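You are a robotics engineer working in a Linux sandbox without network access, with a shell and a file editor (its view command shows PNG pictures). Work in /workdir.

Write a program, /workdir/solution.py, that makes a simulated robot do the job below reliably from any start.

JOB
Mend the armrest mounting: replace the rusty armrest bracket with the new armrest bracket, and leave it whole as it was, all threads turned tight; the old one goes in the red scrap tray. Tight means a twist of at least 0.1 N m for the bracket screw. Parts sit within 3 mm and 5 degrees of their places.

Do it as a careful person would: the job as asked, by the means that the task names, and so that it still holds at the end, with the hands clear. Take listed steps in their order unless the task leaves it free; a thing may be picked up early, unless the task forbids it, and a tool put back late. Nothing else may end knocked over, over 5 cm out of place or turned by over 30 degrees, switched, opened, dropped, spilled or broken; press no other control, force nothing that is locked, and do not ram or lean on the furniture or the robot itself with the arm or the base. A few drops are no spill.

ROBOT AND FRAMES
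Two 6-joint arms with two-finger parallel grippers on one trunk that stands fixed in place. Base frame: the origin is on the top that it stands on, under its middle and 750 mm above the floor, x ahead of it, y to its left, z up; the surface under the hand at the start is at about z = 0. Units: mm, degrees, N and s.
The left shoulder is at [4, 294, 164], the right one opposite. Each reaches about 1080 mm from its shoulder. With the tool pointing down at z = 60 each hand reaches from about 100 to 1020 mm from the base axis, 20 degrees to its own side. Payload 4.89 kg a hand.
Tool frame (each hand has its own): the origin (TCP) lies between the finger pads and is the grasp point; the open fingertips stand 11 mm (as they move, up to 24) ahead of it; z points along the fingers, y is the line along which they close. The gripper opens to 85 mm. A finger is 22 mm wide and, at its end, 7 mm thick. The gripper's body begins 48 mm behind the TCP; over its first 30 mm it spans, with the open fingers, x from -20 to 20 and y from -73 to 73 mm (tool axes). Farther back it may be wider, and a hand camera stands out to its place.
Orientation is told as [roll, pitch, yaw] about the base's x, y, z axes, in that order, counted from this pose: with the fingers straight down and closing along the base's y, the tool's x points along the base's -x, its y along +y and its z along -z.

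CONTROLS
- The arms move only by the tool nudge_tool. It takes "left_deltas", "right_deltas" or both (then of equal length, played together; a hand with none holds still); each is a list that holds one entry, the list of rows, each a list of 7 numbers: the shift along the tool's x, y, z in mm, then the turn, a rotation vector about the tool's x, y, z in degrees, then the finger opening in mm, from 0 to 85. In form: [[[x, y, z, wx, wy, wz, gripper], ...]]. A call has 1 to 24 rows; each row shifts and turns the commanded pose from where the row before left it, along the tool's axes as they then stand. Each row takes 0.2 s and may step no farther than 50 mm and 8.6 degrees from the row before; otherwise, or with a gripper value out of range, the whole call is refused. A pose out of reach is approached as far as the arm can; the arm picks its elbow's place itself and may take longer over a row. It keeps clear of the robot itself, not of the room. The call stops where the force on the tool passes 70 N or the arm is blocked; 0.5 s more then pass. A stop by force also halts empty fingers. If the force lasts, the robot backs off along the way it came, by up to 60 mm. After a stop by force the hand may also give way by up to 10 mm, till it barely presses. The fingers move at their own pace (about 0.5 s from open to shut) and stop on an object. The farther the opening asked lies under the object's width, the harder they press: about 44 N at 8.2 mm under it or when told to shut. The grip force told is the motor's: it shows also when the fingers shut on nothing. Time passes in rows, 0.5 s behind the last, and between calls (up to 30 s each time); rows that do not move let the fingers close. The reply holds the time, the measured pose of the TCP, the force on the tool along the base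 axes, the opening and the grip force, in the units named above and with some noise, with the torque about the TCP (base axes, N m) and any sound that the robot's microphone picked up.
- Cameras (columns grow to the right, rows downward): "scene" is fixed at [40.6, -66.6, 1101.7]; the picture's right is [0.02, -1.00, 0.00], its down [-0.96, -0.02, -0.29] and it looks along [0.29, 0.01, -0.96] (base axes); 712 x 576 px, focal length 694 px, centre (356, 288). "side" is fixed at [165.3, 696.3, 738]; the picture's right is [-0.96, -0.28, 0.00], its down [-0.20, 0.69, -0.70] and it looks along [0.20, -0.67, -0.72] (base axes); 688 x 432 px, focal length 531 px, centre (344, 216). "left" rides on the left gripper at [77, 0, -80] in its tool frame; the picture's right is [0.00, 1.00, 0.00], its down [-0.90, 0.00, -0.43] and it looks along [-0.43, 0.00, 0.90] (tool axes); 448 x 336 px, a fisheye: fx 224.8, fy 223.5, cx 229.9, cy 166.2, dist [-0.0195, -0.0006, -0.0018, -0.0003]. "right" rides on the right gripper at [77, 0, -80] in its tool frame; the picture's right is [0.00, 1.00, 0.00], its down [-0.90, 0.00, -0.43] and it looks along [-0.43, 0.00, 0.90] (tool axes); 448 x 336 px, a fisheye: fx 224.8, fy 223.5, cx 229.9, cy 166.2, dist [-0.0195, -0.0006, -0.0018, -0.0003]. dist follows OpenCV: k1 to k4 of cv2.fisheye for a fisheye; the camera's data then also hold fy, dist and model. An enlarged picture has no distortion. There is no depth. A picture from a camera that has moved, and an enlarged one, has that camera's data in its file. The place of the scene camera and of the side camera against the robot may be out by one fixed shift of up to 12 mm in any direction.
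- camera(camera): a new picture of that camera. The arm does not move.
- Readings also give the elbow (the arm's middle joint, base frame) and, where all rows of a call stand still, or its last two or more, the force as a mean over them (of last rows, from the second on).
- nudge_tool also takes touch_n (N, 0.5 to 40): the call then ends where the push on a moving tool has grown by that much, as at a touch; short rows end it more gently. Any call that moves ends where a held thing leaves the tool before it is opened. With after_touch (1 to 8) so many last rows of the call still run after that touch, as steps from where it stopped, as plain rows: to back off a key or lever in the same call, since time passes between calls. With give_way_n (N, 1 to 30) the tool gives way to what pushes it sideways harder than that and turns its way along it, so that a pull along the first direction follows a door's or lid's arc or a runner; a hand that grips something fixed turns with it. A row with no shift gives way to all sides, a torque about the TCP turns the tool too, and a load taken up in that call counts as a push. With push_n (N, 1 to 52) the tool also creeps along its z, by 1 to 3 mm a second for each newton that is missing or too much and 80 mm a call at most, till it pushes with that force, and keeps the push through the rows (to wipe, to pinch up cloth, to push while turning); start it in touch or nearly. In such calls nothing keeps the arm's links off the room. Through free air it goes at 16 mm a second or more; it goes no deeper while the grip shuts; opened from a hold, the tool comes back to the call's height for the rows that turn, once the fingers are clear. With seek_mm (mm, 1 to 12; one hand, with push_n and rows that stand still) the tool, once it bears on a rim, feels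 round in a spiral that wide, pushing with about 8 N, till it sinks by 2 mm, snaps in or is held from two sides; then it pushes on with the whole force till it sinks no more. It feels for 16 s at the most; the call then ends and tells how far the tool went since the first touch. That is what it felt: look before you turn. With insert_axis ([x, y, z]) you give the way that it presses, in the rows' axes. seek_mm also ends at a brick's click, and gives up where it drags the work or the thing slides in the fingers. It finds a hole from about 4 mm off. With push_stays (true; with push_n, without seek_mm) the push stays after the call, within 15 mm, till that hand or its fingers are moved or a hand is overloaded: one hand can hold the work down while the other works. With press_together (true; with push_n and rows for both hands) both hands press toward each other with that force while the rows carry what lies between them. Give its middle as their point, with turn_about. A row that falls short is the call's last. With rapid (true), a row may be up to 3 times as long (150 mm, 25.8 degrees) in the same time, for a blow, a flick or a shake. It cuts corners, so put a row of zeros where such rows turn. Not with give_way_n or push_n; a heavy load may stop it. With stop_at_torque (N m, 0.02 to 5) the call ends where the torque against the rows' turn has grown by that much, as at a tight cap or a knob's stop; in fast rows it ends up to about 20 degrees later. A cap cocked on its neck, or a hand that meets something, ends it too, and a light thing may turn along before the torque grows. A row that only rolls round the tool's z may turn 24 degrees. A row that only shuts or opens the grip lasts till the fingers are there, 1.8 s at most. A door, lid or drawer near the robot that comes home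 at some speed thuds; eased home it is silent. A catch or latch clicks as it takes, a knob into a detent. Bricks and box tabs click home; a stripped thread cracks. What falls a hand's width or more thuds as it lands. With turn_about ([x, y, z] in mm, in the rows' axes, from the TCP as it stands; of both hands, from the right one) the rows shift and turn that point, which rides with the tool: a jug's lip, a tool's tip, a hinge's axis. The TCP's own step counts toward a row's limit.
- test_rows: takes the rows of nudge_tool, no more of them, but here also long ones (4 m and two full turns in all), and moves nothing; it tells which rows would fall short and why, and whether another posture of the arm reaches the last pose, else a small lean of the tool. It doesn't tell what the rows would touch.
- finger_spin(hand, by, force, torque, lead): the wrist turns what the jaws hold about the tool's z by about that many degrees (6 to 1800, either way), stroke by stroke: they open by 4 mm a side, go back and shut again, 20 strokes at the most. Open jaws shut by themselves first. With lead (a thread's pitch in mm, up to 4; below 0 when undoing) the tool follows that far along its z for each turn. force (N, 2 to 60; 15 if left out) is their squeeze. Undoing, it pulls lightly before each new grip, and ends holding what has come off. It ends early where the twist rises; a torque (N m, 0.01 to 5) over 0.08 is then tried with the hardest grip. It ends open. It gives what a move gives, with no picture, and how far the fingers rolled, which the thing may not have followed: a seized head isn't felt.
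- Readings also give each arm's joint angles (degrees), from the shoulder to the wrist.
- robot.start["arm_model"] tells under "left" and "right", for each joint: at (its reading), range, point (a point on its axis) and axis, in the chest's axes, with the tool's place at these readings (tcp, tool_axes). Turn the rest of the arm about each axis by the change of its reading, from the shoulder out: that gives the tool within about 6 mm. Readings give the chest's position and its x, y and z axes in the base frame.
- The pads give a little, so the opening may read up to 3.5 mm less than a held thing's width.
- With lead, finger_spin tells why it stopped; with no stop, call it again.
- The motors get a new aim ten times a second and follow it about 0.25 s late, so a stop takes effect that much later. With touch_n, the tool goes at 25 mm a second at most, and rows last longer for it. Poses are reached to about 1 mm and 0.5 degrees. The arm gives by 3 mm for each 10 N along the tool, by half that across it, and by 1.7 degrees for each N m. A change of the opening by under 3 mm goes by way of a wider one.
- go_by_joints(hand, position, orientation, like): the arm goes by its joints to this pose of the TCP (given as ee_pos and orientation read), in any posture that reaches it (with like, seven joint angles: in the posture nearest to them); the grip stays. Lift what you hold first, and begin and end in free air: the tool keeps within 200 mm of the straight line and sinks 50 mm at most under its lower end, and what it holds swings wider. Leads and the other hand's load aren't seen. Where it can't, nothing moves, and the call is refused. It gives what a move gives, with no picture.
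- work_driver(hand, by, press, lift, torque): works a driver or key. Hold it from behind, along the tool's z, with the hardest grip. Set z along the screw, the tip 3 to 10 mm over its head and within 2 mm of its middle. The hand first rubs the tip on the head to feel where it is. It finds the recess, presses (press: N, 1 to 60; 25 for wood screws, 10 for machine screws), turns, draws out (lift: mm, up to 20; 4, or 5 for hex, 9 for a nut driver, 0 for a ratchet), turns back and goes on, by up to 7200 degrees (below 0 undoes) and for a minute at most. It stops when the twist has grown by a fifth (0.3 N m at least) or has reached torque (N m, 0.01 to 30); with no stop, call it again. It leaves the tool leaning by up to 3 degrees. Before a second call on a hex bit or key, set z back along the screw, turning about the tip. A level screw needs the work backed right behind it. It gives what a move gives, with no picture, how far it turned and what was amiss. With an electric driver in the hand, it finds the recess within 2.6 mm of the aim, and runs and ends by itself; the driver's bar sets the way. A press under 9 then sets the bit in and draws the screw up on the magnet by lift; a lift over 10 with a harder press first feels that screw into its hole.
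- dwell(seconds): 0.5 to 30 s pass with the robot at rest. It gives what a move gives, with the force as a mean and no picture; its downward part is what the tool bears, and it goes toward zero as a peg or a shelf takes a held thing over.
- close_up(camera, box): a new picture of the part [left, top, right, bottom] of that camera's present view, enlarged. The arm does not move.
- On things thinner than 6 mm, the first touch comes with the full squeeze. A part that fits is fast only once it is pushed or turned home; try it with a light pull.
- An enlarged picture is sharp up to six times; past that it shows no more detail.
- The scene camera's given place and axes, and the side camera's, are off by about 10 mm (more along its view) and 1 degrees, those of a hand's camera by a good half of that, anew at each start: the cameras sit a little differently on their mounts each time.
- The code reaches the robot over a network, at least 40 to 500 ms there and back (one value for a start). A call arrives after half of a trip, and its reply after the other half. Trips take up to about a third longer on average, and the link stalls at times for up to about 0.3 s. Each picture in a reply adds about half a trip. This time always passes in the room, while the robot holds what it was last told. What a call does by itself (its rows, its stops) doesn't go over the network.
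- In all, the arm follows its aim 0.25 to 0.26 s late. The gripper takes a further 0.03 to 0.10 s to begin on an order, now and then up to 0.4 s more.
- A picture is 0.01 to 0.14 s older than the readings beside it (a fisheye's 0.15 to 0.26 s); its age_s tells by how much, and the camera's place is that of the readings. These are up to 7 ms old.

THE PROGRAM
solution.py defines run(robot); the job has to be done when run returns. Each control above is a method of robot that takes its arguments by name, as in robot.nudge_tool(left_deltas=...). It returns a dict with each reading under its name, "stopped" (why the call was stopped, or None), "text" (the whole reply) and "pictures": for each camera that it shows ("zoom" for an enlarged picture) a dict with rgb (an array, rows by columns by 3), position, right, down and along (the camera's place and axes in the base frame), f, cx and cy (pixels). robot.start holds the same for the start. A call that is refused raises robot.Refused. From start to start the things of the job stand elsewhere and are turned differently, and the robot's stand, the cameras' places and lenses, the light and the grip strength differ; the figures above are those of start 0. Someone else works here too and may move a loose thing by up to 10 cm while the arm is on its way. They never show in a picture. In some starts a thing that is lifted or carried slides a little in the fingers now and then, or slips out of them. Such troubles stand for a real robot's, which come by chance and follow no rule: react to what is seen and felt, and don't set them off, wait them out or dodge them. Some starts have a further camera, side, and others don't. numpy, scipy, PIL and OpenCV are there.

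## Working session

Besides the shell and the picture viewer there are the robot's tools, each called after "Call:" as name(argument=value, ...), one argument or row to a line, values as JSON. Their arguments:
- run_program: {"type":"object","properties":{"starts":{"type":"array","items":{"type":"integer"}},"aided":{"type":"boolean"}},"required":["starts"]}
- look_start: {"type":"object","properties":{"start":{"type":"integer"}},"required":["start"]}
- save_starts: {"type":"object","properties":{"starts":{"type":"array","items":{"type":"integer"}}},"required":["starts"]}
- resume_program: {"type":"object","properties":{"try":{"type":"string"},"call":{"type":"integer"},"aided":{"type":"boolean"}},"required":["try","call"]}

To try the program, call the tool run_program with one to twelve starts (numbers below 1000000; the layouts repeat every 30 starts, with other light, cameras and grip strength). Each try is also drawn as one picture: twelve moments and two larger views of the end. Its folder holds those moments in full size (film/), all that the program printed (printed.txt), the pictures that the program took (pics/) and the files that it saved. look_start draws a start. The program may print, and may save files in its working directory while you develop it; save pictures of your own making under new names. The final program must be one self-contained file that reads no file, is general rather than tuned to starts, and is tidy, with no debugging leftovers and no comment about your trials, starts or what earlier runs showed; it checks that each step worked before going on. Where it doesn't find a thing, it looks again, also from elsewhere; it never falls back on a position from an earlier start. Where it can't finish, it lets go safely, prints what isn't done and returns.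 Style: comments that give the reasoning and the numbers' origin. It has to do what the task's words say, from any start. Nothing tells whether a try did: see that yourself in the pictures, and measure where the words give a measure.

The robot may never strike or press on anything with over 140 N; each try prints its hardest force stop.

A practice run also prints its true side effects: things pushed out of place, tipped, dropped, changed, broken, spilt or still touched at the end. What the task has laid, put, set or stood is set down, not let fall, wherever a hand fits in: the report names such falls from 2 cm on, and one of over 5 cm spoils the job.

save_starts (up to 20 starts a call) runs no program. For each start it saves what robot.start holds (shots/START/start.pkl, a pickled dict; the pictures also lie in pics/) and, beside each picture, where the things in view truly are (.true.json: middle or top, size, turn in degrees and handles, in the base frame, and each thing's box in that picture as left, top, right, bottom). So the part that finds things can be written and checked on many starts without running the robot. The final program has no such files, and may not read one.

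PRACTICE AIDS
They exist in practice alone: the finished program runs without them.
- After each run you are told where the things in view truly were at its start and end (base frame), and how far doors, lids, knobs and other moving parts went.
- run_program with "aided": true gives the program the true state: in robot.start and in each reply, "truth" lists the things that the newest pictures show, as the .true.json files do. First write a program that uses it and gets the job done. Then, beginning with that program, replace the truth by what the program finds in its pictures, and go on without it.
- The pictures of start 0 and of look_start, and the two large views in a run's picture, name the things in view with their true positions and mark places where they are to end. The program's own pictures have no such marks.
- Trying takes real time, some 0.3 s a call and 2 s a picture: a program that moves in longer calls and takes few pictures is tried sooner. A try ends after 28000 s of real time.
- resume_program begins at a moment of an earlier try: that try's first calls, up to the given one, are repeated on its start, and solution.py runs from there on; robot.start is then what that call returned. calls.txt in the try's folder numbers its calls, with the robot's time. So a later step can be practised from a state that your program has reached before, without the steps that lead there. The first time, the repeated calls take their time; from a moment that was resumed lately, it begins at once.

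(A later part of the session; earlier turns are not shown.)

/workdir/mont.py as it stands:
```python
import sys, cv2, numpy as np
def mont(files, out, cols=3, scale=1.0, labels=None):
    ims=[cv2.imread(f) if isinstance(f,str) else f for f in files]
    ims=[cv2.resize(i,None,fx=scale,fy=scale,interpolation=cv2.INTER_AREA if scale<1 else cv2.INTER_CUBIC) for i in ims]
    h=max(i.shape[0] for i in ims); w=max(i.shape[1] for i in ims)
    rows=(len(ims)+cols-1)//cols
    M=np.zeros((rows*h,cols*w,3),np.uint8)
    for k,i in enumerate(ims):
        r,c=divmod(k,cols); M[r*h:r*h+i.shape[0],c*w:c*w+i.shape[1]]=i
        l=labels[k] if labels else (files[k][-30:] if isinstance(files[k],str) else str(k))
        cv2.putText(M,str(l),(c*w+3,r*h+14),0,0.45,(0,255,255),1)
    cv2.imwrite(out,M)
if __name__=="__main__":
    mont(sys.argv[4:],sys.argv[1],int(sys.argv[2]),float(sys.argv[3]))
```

```bash
cd /workdir && ls; ls /tmp/*.py /tmp/src_* -d; cat src/c_eye.py | sed -n 1,400p
```

```text
M.pkl
M20.pkl
dv.py
e1.py
e10.py
e11.py
e12.py
e13.py
e14.py
e2.py
e3.py
e4.py
e5.py
e58.py
e59.py
e6.py
e60.py
e7.py
e8.py
e9.py
f.sh
hooks.py
ik.py
layouts.pkl
lib0.py
mk.sh
mont.py
moved.py
pics
pv.py
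runs
rv.py
shots
solution.py
src
start0
sub.py
t1.py
t10.py
t11.py
t12.py
t13.py
t14.py
t15.py
t15b.py
t16.py
t17.py
t18.py
t19.py
t2.py
t20.py
t21.py
t22.py
t23.py
t24.py
t25.py
t26.py
t27.py
t28.py
t29.py
t3.py
t30.py
t31.py
t32.py
t4.py
t5.py
t50.py
t51.py
t52.py
t53.py
t54.pkl
t54.py
t55.py
t58.pkl
t58.py
t59.py
t6.py
t60.py
t61.py
t7.py
t8.py
t9.py
v
vis0.py
x1.py
x10.py
x11.py
x12.py
x13.py
x2.py
x3.py
x4.py
x5.py
x6.py
x7.py
x8.py
x9.py
/tmp/base.py
/tmp/solution_047.py
/tmp/solution_052.py
/tmp/solution_061.py
/tmp/src_031
/tmp/src_040
/tmp/src_045
/tmp/src_047
/tmp/src_052
/tmp/src_057
/tmp/src_061


# -------------------------------------------------------------------- seeing

def told_pose(data):
    """A camera's pose as its picture's data tell it."""
    pose = shift(*data['position'])
    pose[:3, :3] = Rotation.from_matrix(np.column_stack([data['right'], data['down'], data['along']])).as_matrix()
    return pose


def hue(rgb):
    """The logarithms of red/green and of blue/green; the 4 keeps the grain of dark pixels down."""
    return np.log((rgb[..., ::2] + 4) / (rgb[..., 1:2] + 4))


class Picture:
    """An enlarged (hence pinhole) picture of the hand's camera."""

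    def __init__(self, data, tool, gap, mount, cast):
        self.rgb = cv2.GaussianBlur(np.asarray(data['rgb'], np.float32), (0, 0), 0.7)
        self.focal, self.cast = data['f'], cast
        self.centre = np.array([data['cx'], data['cy']]) - 0.5  # from pixel corners to pixel middles
        self.told = told_pose(data)
        self.screens = [(tool, solid) for solid in gripper_solids(gap)]
        self.remount(mount)

    def remount(self, mount):
        """Corrects the camera's told place by the step `mount`."""
        self.pose = self.told @ step(mount)
        self.eye = self.pose[:3, 3]
        return self

    def behind(self, shape, pose):
        """Notes that this thing hides what lies behind it."""
        self.screens = self.screens + [(pose, solid) for solid in shape.solids]
        return self

    def pixels(self, points):
        local = (points - self.eye) @ self.pose[:3, :3]
        return local[..., :2] / np.maximum(local[..., 2:], 1.0) * self.focal + self.centre

    def sight(self, pixel):
        return self.pose[:3, :3] @ unit(np.r_[pixel - self.centre, self.focal])

    def colours(self, pixels, rgb=None):
        """The colours at a 2-D array of pixels; NaN outside the picture."""
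        pixels = np.clip(pixels, -9, 9999).astype(np.float32)
        return cv2.remap(self.rgb if rgb is None else rgb, pixels[..., 0], pixels[..., 1],
                         cv2.INTER_LINEAR, borderValue=(np.nan,) * 3)

    def sees(self, points):
        """Which points are in the frame and not behind the gripper or a noted thing."""
        pixels = self.pixels(points)
        seen = np.all((pixels > 3) & (pixels < np.array(self.rgb.shape[1::-1]) - 4), axis=-1)
        for pose, solid in self.screens:
            seen &= ~solid.hides(apply(inv(pose), points), apply(inv(pose), self.eye))
        return seen

    def likeness(self, rgb, colour):
        """1 inside a colour's ranges, fading to 0 within 10 % outside. What is overexposed may be of any colour."""
        ratios, (low, high) = hue(rgb) - self.cast, np.log(colour).T
        return np.clip(1 + np.minimum(ratios - low, high - ratios).min(axis=-1) / 0.1, 0.7 * (rgb[..., 1] > 245), 1)

    def tint(self, points, colour):
        """How well the picture shows this colour at these points, 0 to 1; NaN if none is seen."""
        points = points[self.sees(points)]
        if not len(points):
            return np.nan
        return float(np.mean(self.likeness(self.colours(self.pixels(points)[None]), colour)))

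    def brass(self, blur):
        """A map of how little red and blue the picture shows beside its green, blurred by so many pixels.

        Brass reads 0.3 to 0.7, the block 0.15, the table under 0.1 even in the shade, grey and rust 0 or less.
        """
        index = -np.sum(hue(cv2.GaussianBlur(self.rgb, (0, 0), blur / 2)) - self.cast, axis=-1)
        return cv2.GaussianBlur(np.clip(index, 0.05, 0.35).astype(np.float32), (0, 0), blur)

    def specks(self, size, count):
        """The lines of sight to the spots, about `size` pixels across, that are more brassy than most round them."""
        inner = self.brass(size / 4)
        rows, columns = np.indices(inner.shape)
        pixels = np.dstack([columns, rows])
        ring = [self.colours(pixels + offset[:2], inner) for offset in circle(1.1 * size, corners=12)]
        score = np.nan_to_num(inner - np.sort(ring, axis=0)[-3])
        for _ in range(count):
            pixel = pixels.reshape(-1, 2)[np.argmax(score)]
            if score.max() > 0.03:
                yield self.sight(pixel)
            score[norm(pixels - pixel, axis=-1) < 1.2 * size] = 0


class Edges:
    """Where a picture shows the edges of a shape that stands at about `pose`.

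    Each visible edge point looks across its edge, `reach` mm to either side, for
    the most marked change of colour; a near change is preferred to a far one.
    """

    def __init__(self, picture, shape, pose, reach):
        self.picture, self.tolerance = picture, shape.tolerance
        index = shape.visible(apply(inv(pose), picture.eye))
        index = index[picture.sees(apply(pose, shape.points[index]))]
        self.points, self.weight = shape.points[index], shape.weights[index]
        world = apply(pose, self.points)
        pixels = picture.pixels(world)
        self.scale = norm(world - picture.eye, axis=1) / picture.focal  # mm a pixel
        along = unit(picture.pixels(apply(pose, self.points + 0.1 * shape.tangents[index])) - pixels)
        self.across = along @ [[0, 1], [-1, 0]]
        self.found, self.clear = pixels, np.zeros(len(index))
        if not len(index):
            return
        span = max(2.5, reach / np.median(self.scale))
        offsets = np.arange(-np.ceil(2 * span) - 2, np.ceil(2 * span) + 3) / 2
        line = pixels[:, None] + offsets[:, None] * self.across[:, None]
        profile = sum(picture.colours(line + side * along[:, None]) for side in (-1.5, 0, 1.5)) / 3
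        # Sensor noise grows with the root of the brightness, so the root evens it out.
        change = np.nan_to_num(norm(np.sqrt(profile[:, 2:]) - np.sqrt(profile[:, :-2]), axis=-1))
        before, here, after = change[:, :-2], change[:, 1:-1], change[:, 2:]
        offsets = offsets[2:-2]
        marked = here / (here + 0.35) * ((here >= before) & (here > after))
        best = np.arange(len(index)), np.argmax(marked * np.exp(-(offsets / span) ** 2), axis=1)
        bend = np.minimum(before[best] + after[best] - 2 * here[best], -1e-6)
        offset = offsets[best[1]] + np.clip((before[best] - after[best]) / bend / 4, -0.25, 0.25)
        self.found = pixels + offset[:, None] * self.across
        self.clear = np.clip(marked[best] / 0.2 - 0.6, 0, 1)  # grain alone stays under 0.12

    def misses(self, pose):
        """By how many mm the model's edges miss those found."""
        pixels = self.picture.pixels(apply(pose, self.points))
        return np.sum((pixels - self.found) * self.across, axis=1) * self.scale

    def costs(self, pose, slack):
        """The misses, cut down so that a point that took a wrong edge hardly pulls."""
        misses = self.misses(pose) / slack
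        return np.sign(misses) * np.sqrt(np.log1p(misses ** 2) * self.clear * self.weight)

    def support(self, pose):
        """How much of the model's visible edges the picture bears out."""
        hits = np.abs(self.misses(pose)) < np.maximum(self.tolerance, self.scale)
        return np.sum(self.weight * self.clear * hits)

    def agreement(self, pose):
        """The same as a share of them all."""
        return self.support(pose) / max(15.0, self.weight.sum())


def fit(shape, picture, guess, doubt, stages=(1, 1, 2, 3, 4)):
    """The pose near `guess` at which the shape best matches the picture, and how well (0 to 1).

    `doubt` says, in the shape's axes, how far each of the three shifts and three
    turns may be off; 0 holds it fixed. In each of the `stages` the edges look less far.
    """
    doubt, amounts = np.array(doubt, float), np.zeros(6)
    for reach in shape.spacing / np.array(stages):
        edges = Edges(picture, shape, guess @ step(amounts * doubt), reach)
        amounts = least_squares(lambda trial: np.r_[trial, edges.costs(guess @ step(trial * doubt), reach / 3)],
                                amounts, max_nfev=12).x
    pose = guess @ step(amounts * doubt)
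    return pose, edges.agreement(pose)


def search(shape, picture, guesses, radius, count, apart=False):
    """The `count` likeliest poses of a shape (if `apart`, each at another place), with scores from 0 to 1.

    Each of the guesses (which differ in turn or height) is tried at every level
    shift within `radius`. For this the picture is redrawn from straight above,
    once for each height at which the shape has edges or colours.
    """
    middle = guesses[0][:3, 3]
    pixel = norm(picture.eye - middle) / picture.focal
    cell = max(radius / 80, shape.spacing / 2, 1.3 * pixel)
    outline = np.vstack([shape.points] + [points for points, _ in shape.patches])
    extent = max(np.abs(apply(guess, outline) - middle)[:, :2].max() for guess in guesses)
    span, border = int(radius / cell), int(extent / cell) + 2
    ticks = np.arange(-span - border, span + border + 1) * cell
    grid = np.stack(np.meshgrid(ticks, ticks, 0.0, indexing='ij'), axis=-1)[:, :, 0] + middle
    smooth = cv2.GaussianBlur(picture.rgb, (0, 0), 0.4 * cell / pixel)

    @cache
    def view(height):
        colours = picture.colours(picture.pixels(grid + [0, 0, height * cell]), smooth)
        return colours, *np.gradient(np.sqrt(colours), axis=(0, 1))

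    @cache
    def evidence(height, kind):
        """A map of a colour (a pair of ranges), or of edges that run one way (an angle)."""
        colours, dx, dy = view(height)
        if isinstance(kind, tuple):
            return np.nan_to_num(picture.likeness(colours, kind)).astype(np.float32)
        c, s = float(np.cos(np.radians(kind))), float(np.sin(np.radians(kind)))
        change = np.nan_to_num(np.maximum(norm(c * dy - s * dx, axis=-1) - norm(c * dx + s * dy, axis=-1), 0))
        return cv2.GaussianBlur(change / (change + 0.2), (0, 0), 0.7)

    def mean(points, kinds, weights):
        total = np.zeros((2 * span + 1,) * 2, np.float32)
        cells = np.round((points - middle) / cell).astype(int) + [border, border, 0]
        for (i, j, height), kind, weight in zip(cells, kinds, weights):
            total += weight * evidence(height, kind)[i:i + len(total), j:j + len(total)]
        return total / max(sum(weights), 1e-6)

    scores = []
    for guess in guesses:
        index = shape.visible(apply(inv(guess), picture.eye))
        index = index[::len(index) // 120 + 1]
        points, tangents = apply(guess, shape.points[index]), shape.tangents[index] @ guess[:3, :3].T
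        sight = points - picture.eye
        tangents = tangents - sight * tangents[:, 2:] / sight[:, 2:]  # as they run on the map
        angles = np.round(np.degrees(np.arctan2(tangents[:, 1], tangents[:, 0])) / 15) % 12 * 15
        score = mean(points, angles, shape.weights[index])
        for points, colour in shape.patches:
            score *= 0.1 + 0.9 * mean(apply(guess, points), [colour] * len(points), [1] * len(points))
        scores.append(score)
    scores, results = np.array(scores), []
    for _ in range(count):
        k, i, j = np.unravel_index(np.argmax(scores), scores.shape)
        results.append((shift((i - span) * cell, (j - span) * cell) @ guesses[k], float(scores[k, i, j])))
        scores[slice(None) if apart else k, max(i - 6, 0):i + 7, max(j - 6, 0):j + 7] = 0
    return results


def locate(shape, picture, guesses, radius, doubt, least=0.5):
    """The shape's pose near the guesses, or None unless its colours and `least` of its edges show there."""
    best = None
    for guess in guesses[:1] + [hit for hit, _ in search(shape, picture, guesses, radius, 12)]:
        pose, share = fit(shape, picture, guess, doubt)
        tints = [picture.tint(apply(pose, points), colour) for points, colour in shape.patches]
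        if share > least and not any(tint < 0.4 for tint in tints):
            best, least = pose, share
        if least > 0.9:
            break
    return best


def match_brass(shape, pictures, guesses, radius):
    """The guess, shifted by up to `radius`, whose silhouettes cover most brass in the pictures, or None.

    Brass in a silhouette counts for it and anything else against it, so a pose can neither leave brass out nor
    take background in. The lines of sight to the best place in each picture then cross at the thing.
    """
    origin, covers, lines = guesses[0][:3, 3], [], []
    for picture in pictures:
        scale = picture.focal / norm(picture.eye - origin)
        brass = picture.brass(0.4 * scale)
        pixels = np.dstack(np.indices(brass.shape)[::-1])
        near = norm(pixels - picture.pixels(origin), axis=-1) < radius * scale
        ground, peak = np.median(brass), max(0.25, brass[near].max(initial=0))
        brass = np.minimum((brass - ground) / (peak - ground + 1e-3), 1) - 0.45
        half = int(scale * norm(shape.points, axis=1).max())
        for guess in guesses:
            mask = np.zeros((2 * half + 1,) * 2, np.float32)
            for solid in shape.solids:
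                corners = picture.pixels(apply(guess, solid.hull.points)) - picture.pixels(guess[:3, 3]) + half
                cv2.fillConvexPoly(mask, cv2.convexHull(corners.round().astype(np.int32)), 1.0)
            cover = np.where(near, cv2.filter2D(brass, -1, mask) / scale ** 2, -99)
            covers.append(cover.max())
            lines.append((picture.eye, picture.sight(pixels.reshape(-1, 2)[np.argmax(cover)])))
    covers = np.reshape(covers, (len(pictures), -1))
    clear = np.flatnonzero(covers.max(axis=1) > 0.5 * covers.max())  # in the others something hides it
    best = np.argmax(covers[clear].sum(axis=0))
    if len(clear) < 2 or covers.max() < 15:  # mm2; a screw gives 30 to 55
        return None
    place, miss = crossing([lines[k * len(guesses) + best] for k in clear])
    return shift(*(place - guesses[best][:3, 3])) @ guesses[best] if miss < 2.5 else None


def calibrate(shape, pictures, poses, height):
    """The step that corrects the camera's told place, and the share of edges that bear it out.

    `poses` are where each picture alone puts the same unmoved thing. They differ
    only because the camera sits otherwise than told, and the right step makes
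    them one, at the thing's known height.
    """
    doubt = np.array([8, 8, 8, 1, 1, 1, 20, 20, 0, 0.3, 0.3, 5.0])
    amounts, first = np.zeros(12), at_height(poses[0], height)
    edge_sets = [Edges(p, shape, pose, 1.0) for p, pose in zip(pictures, poses)]
    for slack in (10, 1, 0.3, 0.2, 0.2):

        def costs(trial):
            for picture in pictures:
                picture.remount((trial * doubt)[:6])
            pose = first @ step((trial * doubt)[6:])
            return np.concatenate([trial * min(1, 0.3 / slack)] + [e.costs(pose, slack) for e in edge_sets])

        amounts = least_squares(costs, amounts, max_nfev=30).x
        mount, pose = (amounts * doubt)[:6], first @ step((amounts * doubt)[6:])
        edge_sets = [Edges(p.remount(mount), shape, pose, min(3.0, 0.6 + slack)) for p in pictures]
    return mount, pose, np.median([edges.agreement(pose) for edges in edge_sets])
```

```bash
cd /workdir && cat dv.py f.sh; grep -h "trouble" runs/0{55,56,57,58,59,60,61,62}_*/printed.txt | sed 's/\[t.*//; s/[0-9.]\+/N/g' | sort | uniq -c | sort -rn | head -30; grep -l "left the tool" runs/*/printed.txt | wc -l
```

```text
"""offline helpers"""
import pickle,glob,numpy as np,cv2
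from mont import mont
for f in sorted(glob.glob('/workdir/src/[a-f]_*.py')): exec(compile(open(f).read(),f,'exec'))
def tool_of(l,h='left'):
    T=shift(*l[h+'_ee_pos']); T[:3,:3]=Rotation.from_euler('xyz',l[h+'_orientation'],degrees=True).as_matrix(); return T@DOWN
import re,types
@cache
def _cast(s):
    g=glob.glob(f'/workdir/shots/{s}/start.pkl')
    if not g: return np.zeros(2)
    st=pickle.load(open(g[0],'rb')); return Camera(types.SimpleNamespace(robot=types.SimpleNamespace(start=st),side='left',pose=tool_of(st))).cast
def cast_of(f): return _cast(int(re.search(r'start(\d+)',f).group(1)))
def load(f,m=None):
    d=pickle.load(open(f,'rb'))
    if np.ndim(d['rgb'])<3: d['rgb']=cv2.imdecode(d['rgb'],1)
    if m is None: m=d.get('mount',np.zeros(6))
    p=Picture(d,tool_of(d['last']),d['last']['left_finger_gap'],m,d['cast'] if 'cast' in d else cast_of(f)); p.d=d; p.tool=tool_of(d['last']); return p
def u8(o): return np.ascontiguousarray(np.clip(np.nan_to_num(o),0,255).astype('u1')[...,::-1])
def draw(p,items,z=1.5,grip=False,gain=1.):
    im=cv2.resize(u8(np.asarray(p.d['rgb'],float)*gain),None,fx=z,fy=z,interpolation=cv2.INTER_CUBIC)
    for sh,T in items:
        e=Edges(p,sh,T,.7); px=p.pixels(apply(T,e.points)); ok=(np.abs(e.misses(T))<np.maximum(.4,e.scale))&(e.clear>.3)
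        for q,o in zip(px,ok): cv2.circle(im,tuple(((q+.5)*z*16-8).astype(int).tolist()),int(8*z),(0,255,0) if o else (255,0,255),-1,cv2.LINE_AA,4)
    if grip:
        for T,s in p.screens[1:]:
            for a,b,_,_ in s.edges():
                u=p.pixels(apply(T,[a,b]))*z; cv2.line(im,tuple(u[0].astype(int).tolist()),tuple(u[1].astype(int).tolist()),(255,255,0),1)
    return im
def ortho(p,T,hx,hy,res):
    a,b=np.meshgrid(np.arange(-hx,hx+1e-6,res),np.arange(-hy,hy+1e-6,res)); return p.colours(p.pixels(apply(T,np.stack([a,-b,0*a],-1))))
def tpose(t):
    n=t['name']; c=np.array(t['centre'],float); y=t['yaw']
    if 'armrest bracket' in n: return level(c,y+90)@shift(0,-25,-4)
    if n=='screw cover': return level(c,y+90)@shift(z=-8.5)
    if n=='screw block': return level(c,y)@shift(z=6)
    if 'tray' in n: return level([c[0],c[1],25],y+90)
    if n.startswith('electric'): return level(c,y)@shift(z=67)
np.set_printoptions(precision=2,suppress=True,linewidth=170)
import json
@cache
def _offset():
    st=pickle.load(open('/workdir/shots/0/start.pkl','rb')); return inv(tool_of(st))@told_pose(st['pictures']['left'])
def raw(run,n,gap=48,cast=np.zeros(2)):
    f=f'/workdir/runs/{run}/pics/{n:03d}_zoom'; d=json.load(open(f+'.json')); d['rgb']=cv2.imread(f+'.png')[...,::-1]
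    tool=told_pose(d)@inv(_offset()); p=Picture(d,tool,gap,np.zeros(6),cast); p.d=d; p.tool=tool; return p
#!/bin/sh
sed -e 's/  */ /g' -e 's/\[ /[/g' | cut -c1-${1:-140}
      9 trouble: the bit met no screw   
      8 trouble: the screw is not felt to be tight   
      7 trouble: the fingers met something on the way to the new bracket
      5 trouble: stopped in row N (left hand): the held thing left the tool; the commanded pose is now the measured one   
      3 trouble: the hand has not got to where it was sent   
      3 trouble: stopped in row N (left hand): the held thing left the tool; the commanded pose is now the measured one
      2 trouble: the screw is not felt to be tight
      2 trouble: the screw has slipped out   
      2 trouble: the new bracket stopped N mm short of its place   
      2 trouble: the new bracket stopped N mm short of its place
      2 trouble: the fingers shut to N mm, not on the screw
      1 trouble: the screw stopped N mm short of its place   
      1 trouble: the screw has not come to its stop   
      1 trouble: the screw does not show in the fingers as it should   
      1 trouble: the rusty bracket does not come free   
      1 trouble: the fingers shut to N mm, not on the new bracket
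      1 trouble: the cover has slipped out
      1 trouble: a move was refused: row N steps farther than a row can; nothing moved   
30
```

```bash
cd /workdir && for f in $(grep -l -E "left the tool|slipped out" runs/*/printed.txt); do d=$(dirname $f); g=$d/dev.txt; [ -f $g ] || g=$f; echo "$(basename $d): $(grep -E '^(done|trouble|stopped|not done)' $g | grep -B1 -m1 -E 'left the tool|slipped out' | head -1 | cut -c1-50) => $(grep -E '^(done|stopped)' $g | tail -1 | cut -c1-70)"; done; ls -t x*.py t6*.py t5*.py | head -5; cat x13.py | head -60
```

```text
014_start0:  => 
015_start0:  => 
019_start0:  => 
025_start4: done: the screws undone   [t 198, call 112] => stopped: it is out of reach   [t 278, call 171]
025_start7: trouble: it is out of reach   [t 274, call 179] => stopped: it is out of reach   [t 361, call 245]
027_start14: trouble: the screw does not stand in its hole   [t => done: screw 1 taken out   [t 227, call 137]
034_start27: trouble: the cover stopped 14.3 mm short of its pl => done: the cover put on   [t 912, call 537]
040_start34: done: the driver put back   [t 196, call 124] => stopped: the fingers met something on the way to the screw   [t 540, c
040_start36: trouble: the fingers shut to 6 mm, not on the scre => stopped: a screw is lost   [t 429, call 280]
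044_start130: done: drop   [t 291, call 185] => stopped: the hand has not got to where it was sent   [t 500, call 310]
046_start12: done: the cover taken off   [t 172, call 109] => done: pick   [t 378, call 216]
046_start13: done: drop   [t 203, call 136] => stopped: stopped in row 3 (left hand): the held thing left the tool; t
046_start16: done: the things found   [t 62, call 44] => stopped: stopped in row 17 (left hand): the force on the tool passed i
046_start17: done: drop   [t 153, call 120] => stopped: stopped in row 3 (left hand): the held thing left the tool; t
047_start214: done: the rusty bracket in the tray => done: the cover put on
047_start218: trouble: the rusty bracket stopped 32.3 mm short o => stopped: the red tray was not found within reach
049_start8: done: drop   [t 463, call 295] => done: the cover put on   [t 1523, call 991]
050_start26: trouble: the fingers met something on the way to t => stopped: enough   [t 839, call 536]
051_start26: trouble: the screw stopped 4.3 mm short of its pla => stopped: enough   [t 918, call 583]
051_start8: done: drop   [t 224, call 137] => done: screw 3 taken out   [t 750, call 468]
052_start222: trouble: the new bracket stopped 26.6 mm short of  => stopped: the armrest mounting was not found within reach
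052_start223: done: the driver put back => stopped: stopped in row 3 (left hand): the arm was blocked (forearm on
052_start231: trouble: the new bracket does not show in the fing => stopped: stopped in row 2 (left hand): the force on the tool passed it
056_start214: done: screw 1 taken out   [t 269, call 151] => done: the cover put on   [t 932, call 537]
057_start218: done: screw 3 put in   [t 436, call 316] => done: the cover put on   [t 816, call 578]
057_start222: done: screw 2 put in   [t 459, call 330] => done: the cover put on   [t 775, call 545]
057_start306: done: the rusty bracket in the tray   [t 344, call => done: the cover put on   [t 820, call 558]
058_start308: done: the driver put back   [t 617, call 431] => done: the cover put on   [t 667, call 473]
060_start332: done: the driver put back   [t 762, call 437] => done: the cover put on   [t 822, call 478]
061_start406: done: the things found => done: the cover put on
062_start414: done: the driver put back => done: the cover put on
062_start417: done: the rusty bracket in the tray => stopped: the fingers met something on the way to the new bracket
062_start425: done: the driver put back => done: the cover put on
t61.py
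t60.py
t59.py
t58.py
t55.py

def run(robot):
    import pickle
    L = pickle.loads(LAY); job = Job(robot); arm = job.arm; arm.move(at_height(arm.aim, 300))
    for k, l in sorted(L.items()):
        c = l['armrest bracket']
        if c is None or norm(np.array(c[:2]) - arm.foot) > 300: continue
        pose = level(c[:3], c[3] + 90) @ shift(0, -25, -4); out = []
        for yaw in (0, 180):
            for a in (0, 10, 15, 20, 25, 30):
                g = pose @ shift(0, SOCKET_Y, 27) @ turn(y=a) @ turn(z=yaw) @ DOWN
                out.append('n' if arm.polar(g)[0] < NEAREST else 'Y' if arm.reaches(g, 150) and arm.reaches(raised(g, 45), 150) else '-')
            out.append(' ')
        c = l['red scrap tray']; o2 = []
        if c:
            tray = level([c[0], c[1], 25], c[3] + 90)
            for a in (0, 4, 8, 12, 16, 20):
                g = tray @ turn(y=a) @ turn(z=180) @ shift(0, 36, 22) @ DOWN
                o2.append('n' if arm.polar(g)[0] < NEAREST else 'Y' if arm.reaches(g, 150) else '-')
        print(k, l['armrest bracket'][:2], ''.join(out), c and c[:2], ''.join(o2))
```

```bash
cd /workdir && for d in 034_start27 040_start34 040_start36 056_start214 057_start218 057_start222 057_start306 058_start308 060_start332; do echo "== $d"; grep -B4 -A3 -m1 -E "left the tool|slipped out" runs/$d/dev.txt | ./f.sh 150; done; grep -h -E "left the tool|slipped out" runs/047_start214/printed.txt runs/06[12]*/printed.txt | cut -c1-70
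```

```text
== 034_start27
 touch t 859.3 [360.8, 5.4, 111.5] [0.5, 0.7, -0.7] F [0.0, 0.0, 0.5] T [0.01, 0.01, 0.03] gap 31.5 
 touch t 864.2 [355.7, 5.8, 108.4] [0.5, 0.3, -0.7] F [1.1, 0.8, -0.8] T [0.02, -0.01, 0.02] gap 31.5 
trouble: the cover stopped 14.3 mm short of its place [t 865, call 504]
 STOP t 869.7 [418.1, -59.7, 162.0] [0.3, 0.7, -0.2] F [-0.1, -0.2, 0.4] T [-0.01, 0.0, 0.02] gap 0.2 e commanded pose is now the measured one
trouble: stopped in row 7 (left hand): the held thing left the tool; the commanded pose is now the measured one [t 870, call 506]
 p096 COVER OK [402.4 -43.4 69.3] -0.5 [0.13, 1.0] [1.0] err [0.3 0.5 -1.2] tilt 0/1
 grip t 883.0 [402.7, -44.4, 97.6] [0.7, 0.3, -0.5] F [-2.8, 2.3, 9.9] T [0.08, -0.22, 0.01] gap 31.8 
 p097 NEW OK [356.7 7. 75. ] -0.1 [0.77, 0.77] [1.0, 1.0] err [0.7 1. 0. ] tilt 0/0
== 040_start34
 p033 SCREW OK [339.6 5.9 85.4] 0.2 [0.9, 0.94] [1.0] err [1. 0.9 -0.1] tilt 0/3
 grip t 209.7 [340.3, 5.6, 104.3] [-0.3, 0.0, -0.1] F [0.9, -3.3, -0.3] T [-0.1, 0.0, 0.01] gap 10.4 
 > heard: thud t 216.2
 STOP t 216.2 [495.3, 225.1, 131.1] [-0.1, 0.2, 0.3] F [0.4, 0.7, 0.6] T [-0.01, -0.01, -0.01] gap 5.6 e commanded pose is now the measured one
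trouble: stopped in row 15 (left hand): the held thing left the tool; the commanded pose is now the measured one [t 216, call 135]
 p035 SCREW NONE [555.4 385.8 15.5] -0.0 [0.34, 0.58] [0.9] 
 p036 SCREW NONE [538.5 217.9 15.5] -0.0 [0.19, 0.37] [0.7] err [49.5 4.9 4. ] tilt 74/0
 p037 SCREW OK [377.9 193. 9.1] -173.6 [0.31, 0.64] [1.0] 
== 040_start36
 p042 SCREW OK [340.3 -44.9 74.2] -1.2 [0.36, 0.62] [0.7] err [-1.1 0.2 -4.9] tilt 0/19
 p043 SCREW OK [338. -44.2 81.8] 0.0 [0.4, 0.78] [1.0] err [-0.6 0.8 2.4] tilt 0/3
 grip t 259.4 [337.9, -44.7, 100.7] [-0.1, -0.2, -0.1] F [0.1, -5.0, 0.8] T [-0.06, 0.02, -0.02] gap 10.6 
 STOP t 261.0 [338.1, -44.5, 110.7] [0.2, -0.2, 0.0] F [-0.1, 0.3, -0.1] T [-0.02, 0.01, -0.05] gap 4.5 e commanded pose is now the measured one
trouble: stopped in row 5 (left hand): the held thing left the tool; the commanded pose is now the measured one [t 261, call 166]
 p045 SCREW OK [336.8 -44.1 98. ] -1.1 [0.61, 0.83] [1.0] err [0.3 0.4 19. ] tilt 0/20
 p046 SCREW NONE [339.3 -44.6 98.5] -0.0 [0.37, 0.6] [0.2] err [0.3 0.4 19. ] tilt 0/0
 p047 SCREW NONE [184.3 111.5 15.5] -0.0 [0.0, 0.0] [nan] 
== 056_start214
 p037 RUSTY OK [405.2 4.4 75. ] -0.2 [0.91, 0.91] [1.0, 1.0] err [0.3 -0.6 -0. ] tilt 0/0
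 p038 SCREW OK [405.5 4. 85.5] 0.0 [0.93, 0.93] [1.0] err [0.9 -0.9 0. ] tilt 0/3
 grip t 281.5 [404.7, 4.4, 104.1] [-0.2, -0.3, 0.1] F [0.0, 3.2, 0.3] T [0.06, 0.0, 0.02] gap 10.8 
 p039 BLOCK OK [465.5 189.3 12. ] -90.3 [0.94, 0.94] [1.0] err [0.5 -0.7 -0. ] tilt 0/0
trouble: the screw has slipped out [t 293, call 165]
 -- recover t 296.6 call 167
 p044 BRASS OK [495.7 200.2 0. ] tilt 180 to 90 err [0.7 -0.8 -0.5] tilt 180
 grip t 337.3 [485.5, 200.9, 29.4] [-0.1, -30.4, -0.1] F [0.5, -0.7, -0.1] T [0.0, 0.02, 0.01] gap 4.7 
== 057_start218
 p064 BLOCK OK [416.1 140.8 12. ] -90.6 [0.86, 0.9] [1.0] err [1.1 -0.2 -0. ] tilt 0/0
 p065 SCREW OK [414.9 142.7 19.5] -0.0 [0.44, 0.82] [1.0] err [0.2 0.7 -0. ] tilt 0/2
 grip t 447.0 [416.4, 141.0, 38.1] [-0.3, -0.2, 0.0] F [0.3, 0.4, 0.0] T [-0.04, 0.02, 0.0] gap 10.6 
 STOP t 452.1 [415.3, 140.4, 60.5] [-0.3, -0.2, 0.0] F [-0.4, 0.3, -0.3] T [-0.02, -0.01, 0.01] gap 5.1 e commanded pose is now the measured one
trouble: stopped in row 1 (left hand): the held thing left the tool; the commanded pose is now the measured one [t 452, call 328]
 -- recover t 454.9 call 330
 p070 BRASS OK [433.7 134. 17.8] tilt 75 to 130 err [1. 0.6 -0.1] tilt 74
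 grip t 490.1 [427.6, 141.0, 38.0] [0.4, -0.2, -50.2] F [0.5, 0.2, 0.9] T [0.01, 0.0, 0.01] gap 10.8 
== 057_start222
 p070 BLOCK OK [464. 191.5 12. ] -89.0 [0.97, 0.97] [1.0] err [0. 0.5 -0. ] tilt 0/0
 p071 SCREW OK [467.5 226.3 18.9] 1.1 [0.42, 0.93] [1.0] err [0.7 1.5 -0. ] tilt 24/22
 grip t 472.6 [464.2, 226.0, 40.8] [0.4, 0.4, -73.4] F [1.6, 1.1, 5.9] T [0.01, -0.12, 0.0] gap 7.9 
 p072 NEW OK [405. 8.2 75. ] 0.3 [0.94, 0.94] [1.0, 1.0] err [0.9 1.2 0. ] tilt 0/0
trouble: the screw has slipped out [t 483, call 344]
 -- recover t 485.3 call 346
 p077 BRASS OK [338.5 7.8 80.1] tilt 75 to -80 err [0.8 0.6 0.2] tilt 83
 grip t 519.9 [338.4, 10.1, 101.2] [-0.2, -0.1, -80.0] F [-2.7, -0.4, 1.7] T [0.01, 0.05, 0.0] gap 10.6 
== 057_start306
done: the rusty bracket in the tray [t 344, call 232]
 p053 NEW OK [226.2 129.6 32.9] -12.5 [0.87, 0.87] [1.0, 1.0] err [0.5 0. -0.1] tilt 0/0
 grip t 355.2 [239.2, 188.8, 59.9] [0.1, -0.3, -12.4] F [-1.4, 0.8, 2.2] T [0.09, 0.0, -0.01] gap 26.0 
 STOP t 361.3 [280.8, 149.7, 209.3] [0.3, -0.1, -10.4] F [0.3, 0.1, 0.6] T [0.03, 0.0, 0.0] gap 0.0 e commanded pose is now the measured one
trouble: stopped in row 8 (left hand): the held thing left the tool; the commanded pose is now the measured one [t 361, call 245]
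 p054 NEW NONE [269.7 89.8 33. ] -10.5 [0.26, 0.33] [0.0, 0.0] err [31.2 -83.6 7. ] tilt 12/0
 p056 NEW OK [238.2 172.3 31. ] -12.6 [0.83, 0.83] [1.0, 1.0] err [0.7 -1.1 -0.1] tilt 12/12
 p057 NEW OK [238.1 173.1 31.3] -12.5 [0.85, 0.86] [1.0, 1.0] err [0.5 -0.2 0.2] tilt 12/12
== 058_start308
done: the driver put back [t 617, call 431]
 p086 COVER OK [394. -154.6 70.2] 0.1 [1.0, 1.0] [1.0] err [-1. 0.4 -0.3] tilt 0/0
 grip t 629.5 [394.0, -154.6, 98.1] [0.1, -0.6, 0.2] F [-0.3, 0.0, 1.1] T [0.02, 0.13, -0.03] gap 31.5 
 STOP t 634.6 [394.7, -155.6, 161.5] [0.1, -0.6, 0.2] F [0.1, -0.5, -0.2] T [0.02, -0.01, 0.0] gap 0.0 e commanded pose is now the measured one
trouble: stopped in row 3 (left hand): the held thing left the tool; the commanded pose is now the measured one [t 635, call 445]
 p087 COVER OK [394.1 -155.4 69.8] 0.2 [1.0, 1.0] [1.0] err [-0.9 -0.4 -0.7] tilt 0/0
 grip t 646.6 [393.8, -155.9, 97.6] [0.3, 0.2, 0.2] F [0.7, 0.0, 0.4] T [-0.01, -0.05, 0.01] gap 31.6 
 p088 NEW OK [353.9 -44.1 75. ] 0.0 [0.71, 0.78] [1.0, 1.0] err [-1.1 -0.1 0. ] tilt 0/0
== 060_start332
done: the driver put back [t 762, call 437]
 p084 COVER OK [445. -105.8 69.4] -0.0 [0.98, 0.98] [1.0] err [-1. -0.9 -1.1] tilt 0/0
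 grip t 779.4 [445.1, -106.0, 97.9] [0.3, -0.3, 0.1] F [-0.4, -0.8, -0.4] T [-0.02, 0.0, 0.01] gap 31.6 
 STOP t 785.2 [444.6, -105.2, 128.1] [0.3, -0.3, 0.1] F [0.3, 0.1, 0.5] T [-0.02, -0.02, 0.0] gap 0.1 e commanded pose is now the measured one
trouble: stopped in row 1 (left hand): the held thing left the tool; the commanded pose is now the measured one [t 785, call 451]
 p085 COVER OK [444.6 -106.6 69.7] 0.1 [0.97, 0.97] [1.0] err [-0.4 -0.7 -0.8] tilt 0/0
 grip t 799.4 [445.4, -107.0, 99.1] [0.2, -0.1, -0.2] F [0.6, -0.6, 0.6] T [-0.01, 0.01, 0.0] gap 31.7 
 p086 NEW OK [405.8 5.1 75. ] 0.3 [0.83, 0.84] [1.0, 1.0] err [-0.3 0.1 0. ] tilt 0/0
trouble: stopped in row 8 (left hand): the held thing left the tool; t
trouble: the cover has slipped out
trouble: stopped in row 10 (left hand): the held thing left the tool; 
trouble: stopped in row 8 (left hand): the held thing left the tool; t
trouble: stopped in row 3 (left hand): the held thing left the tool; t
```

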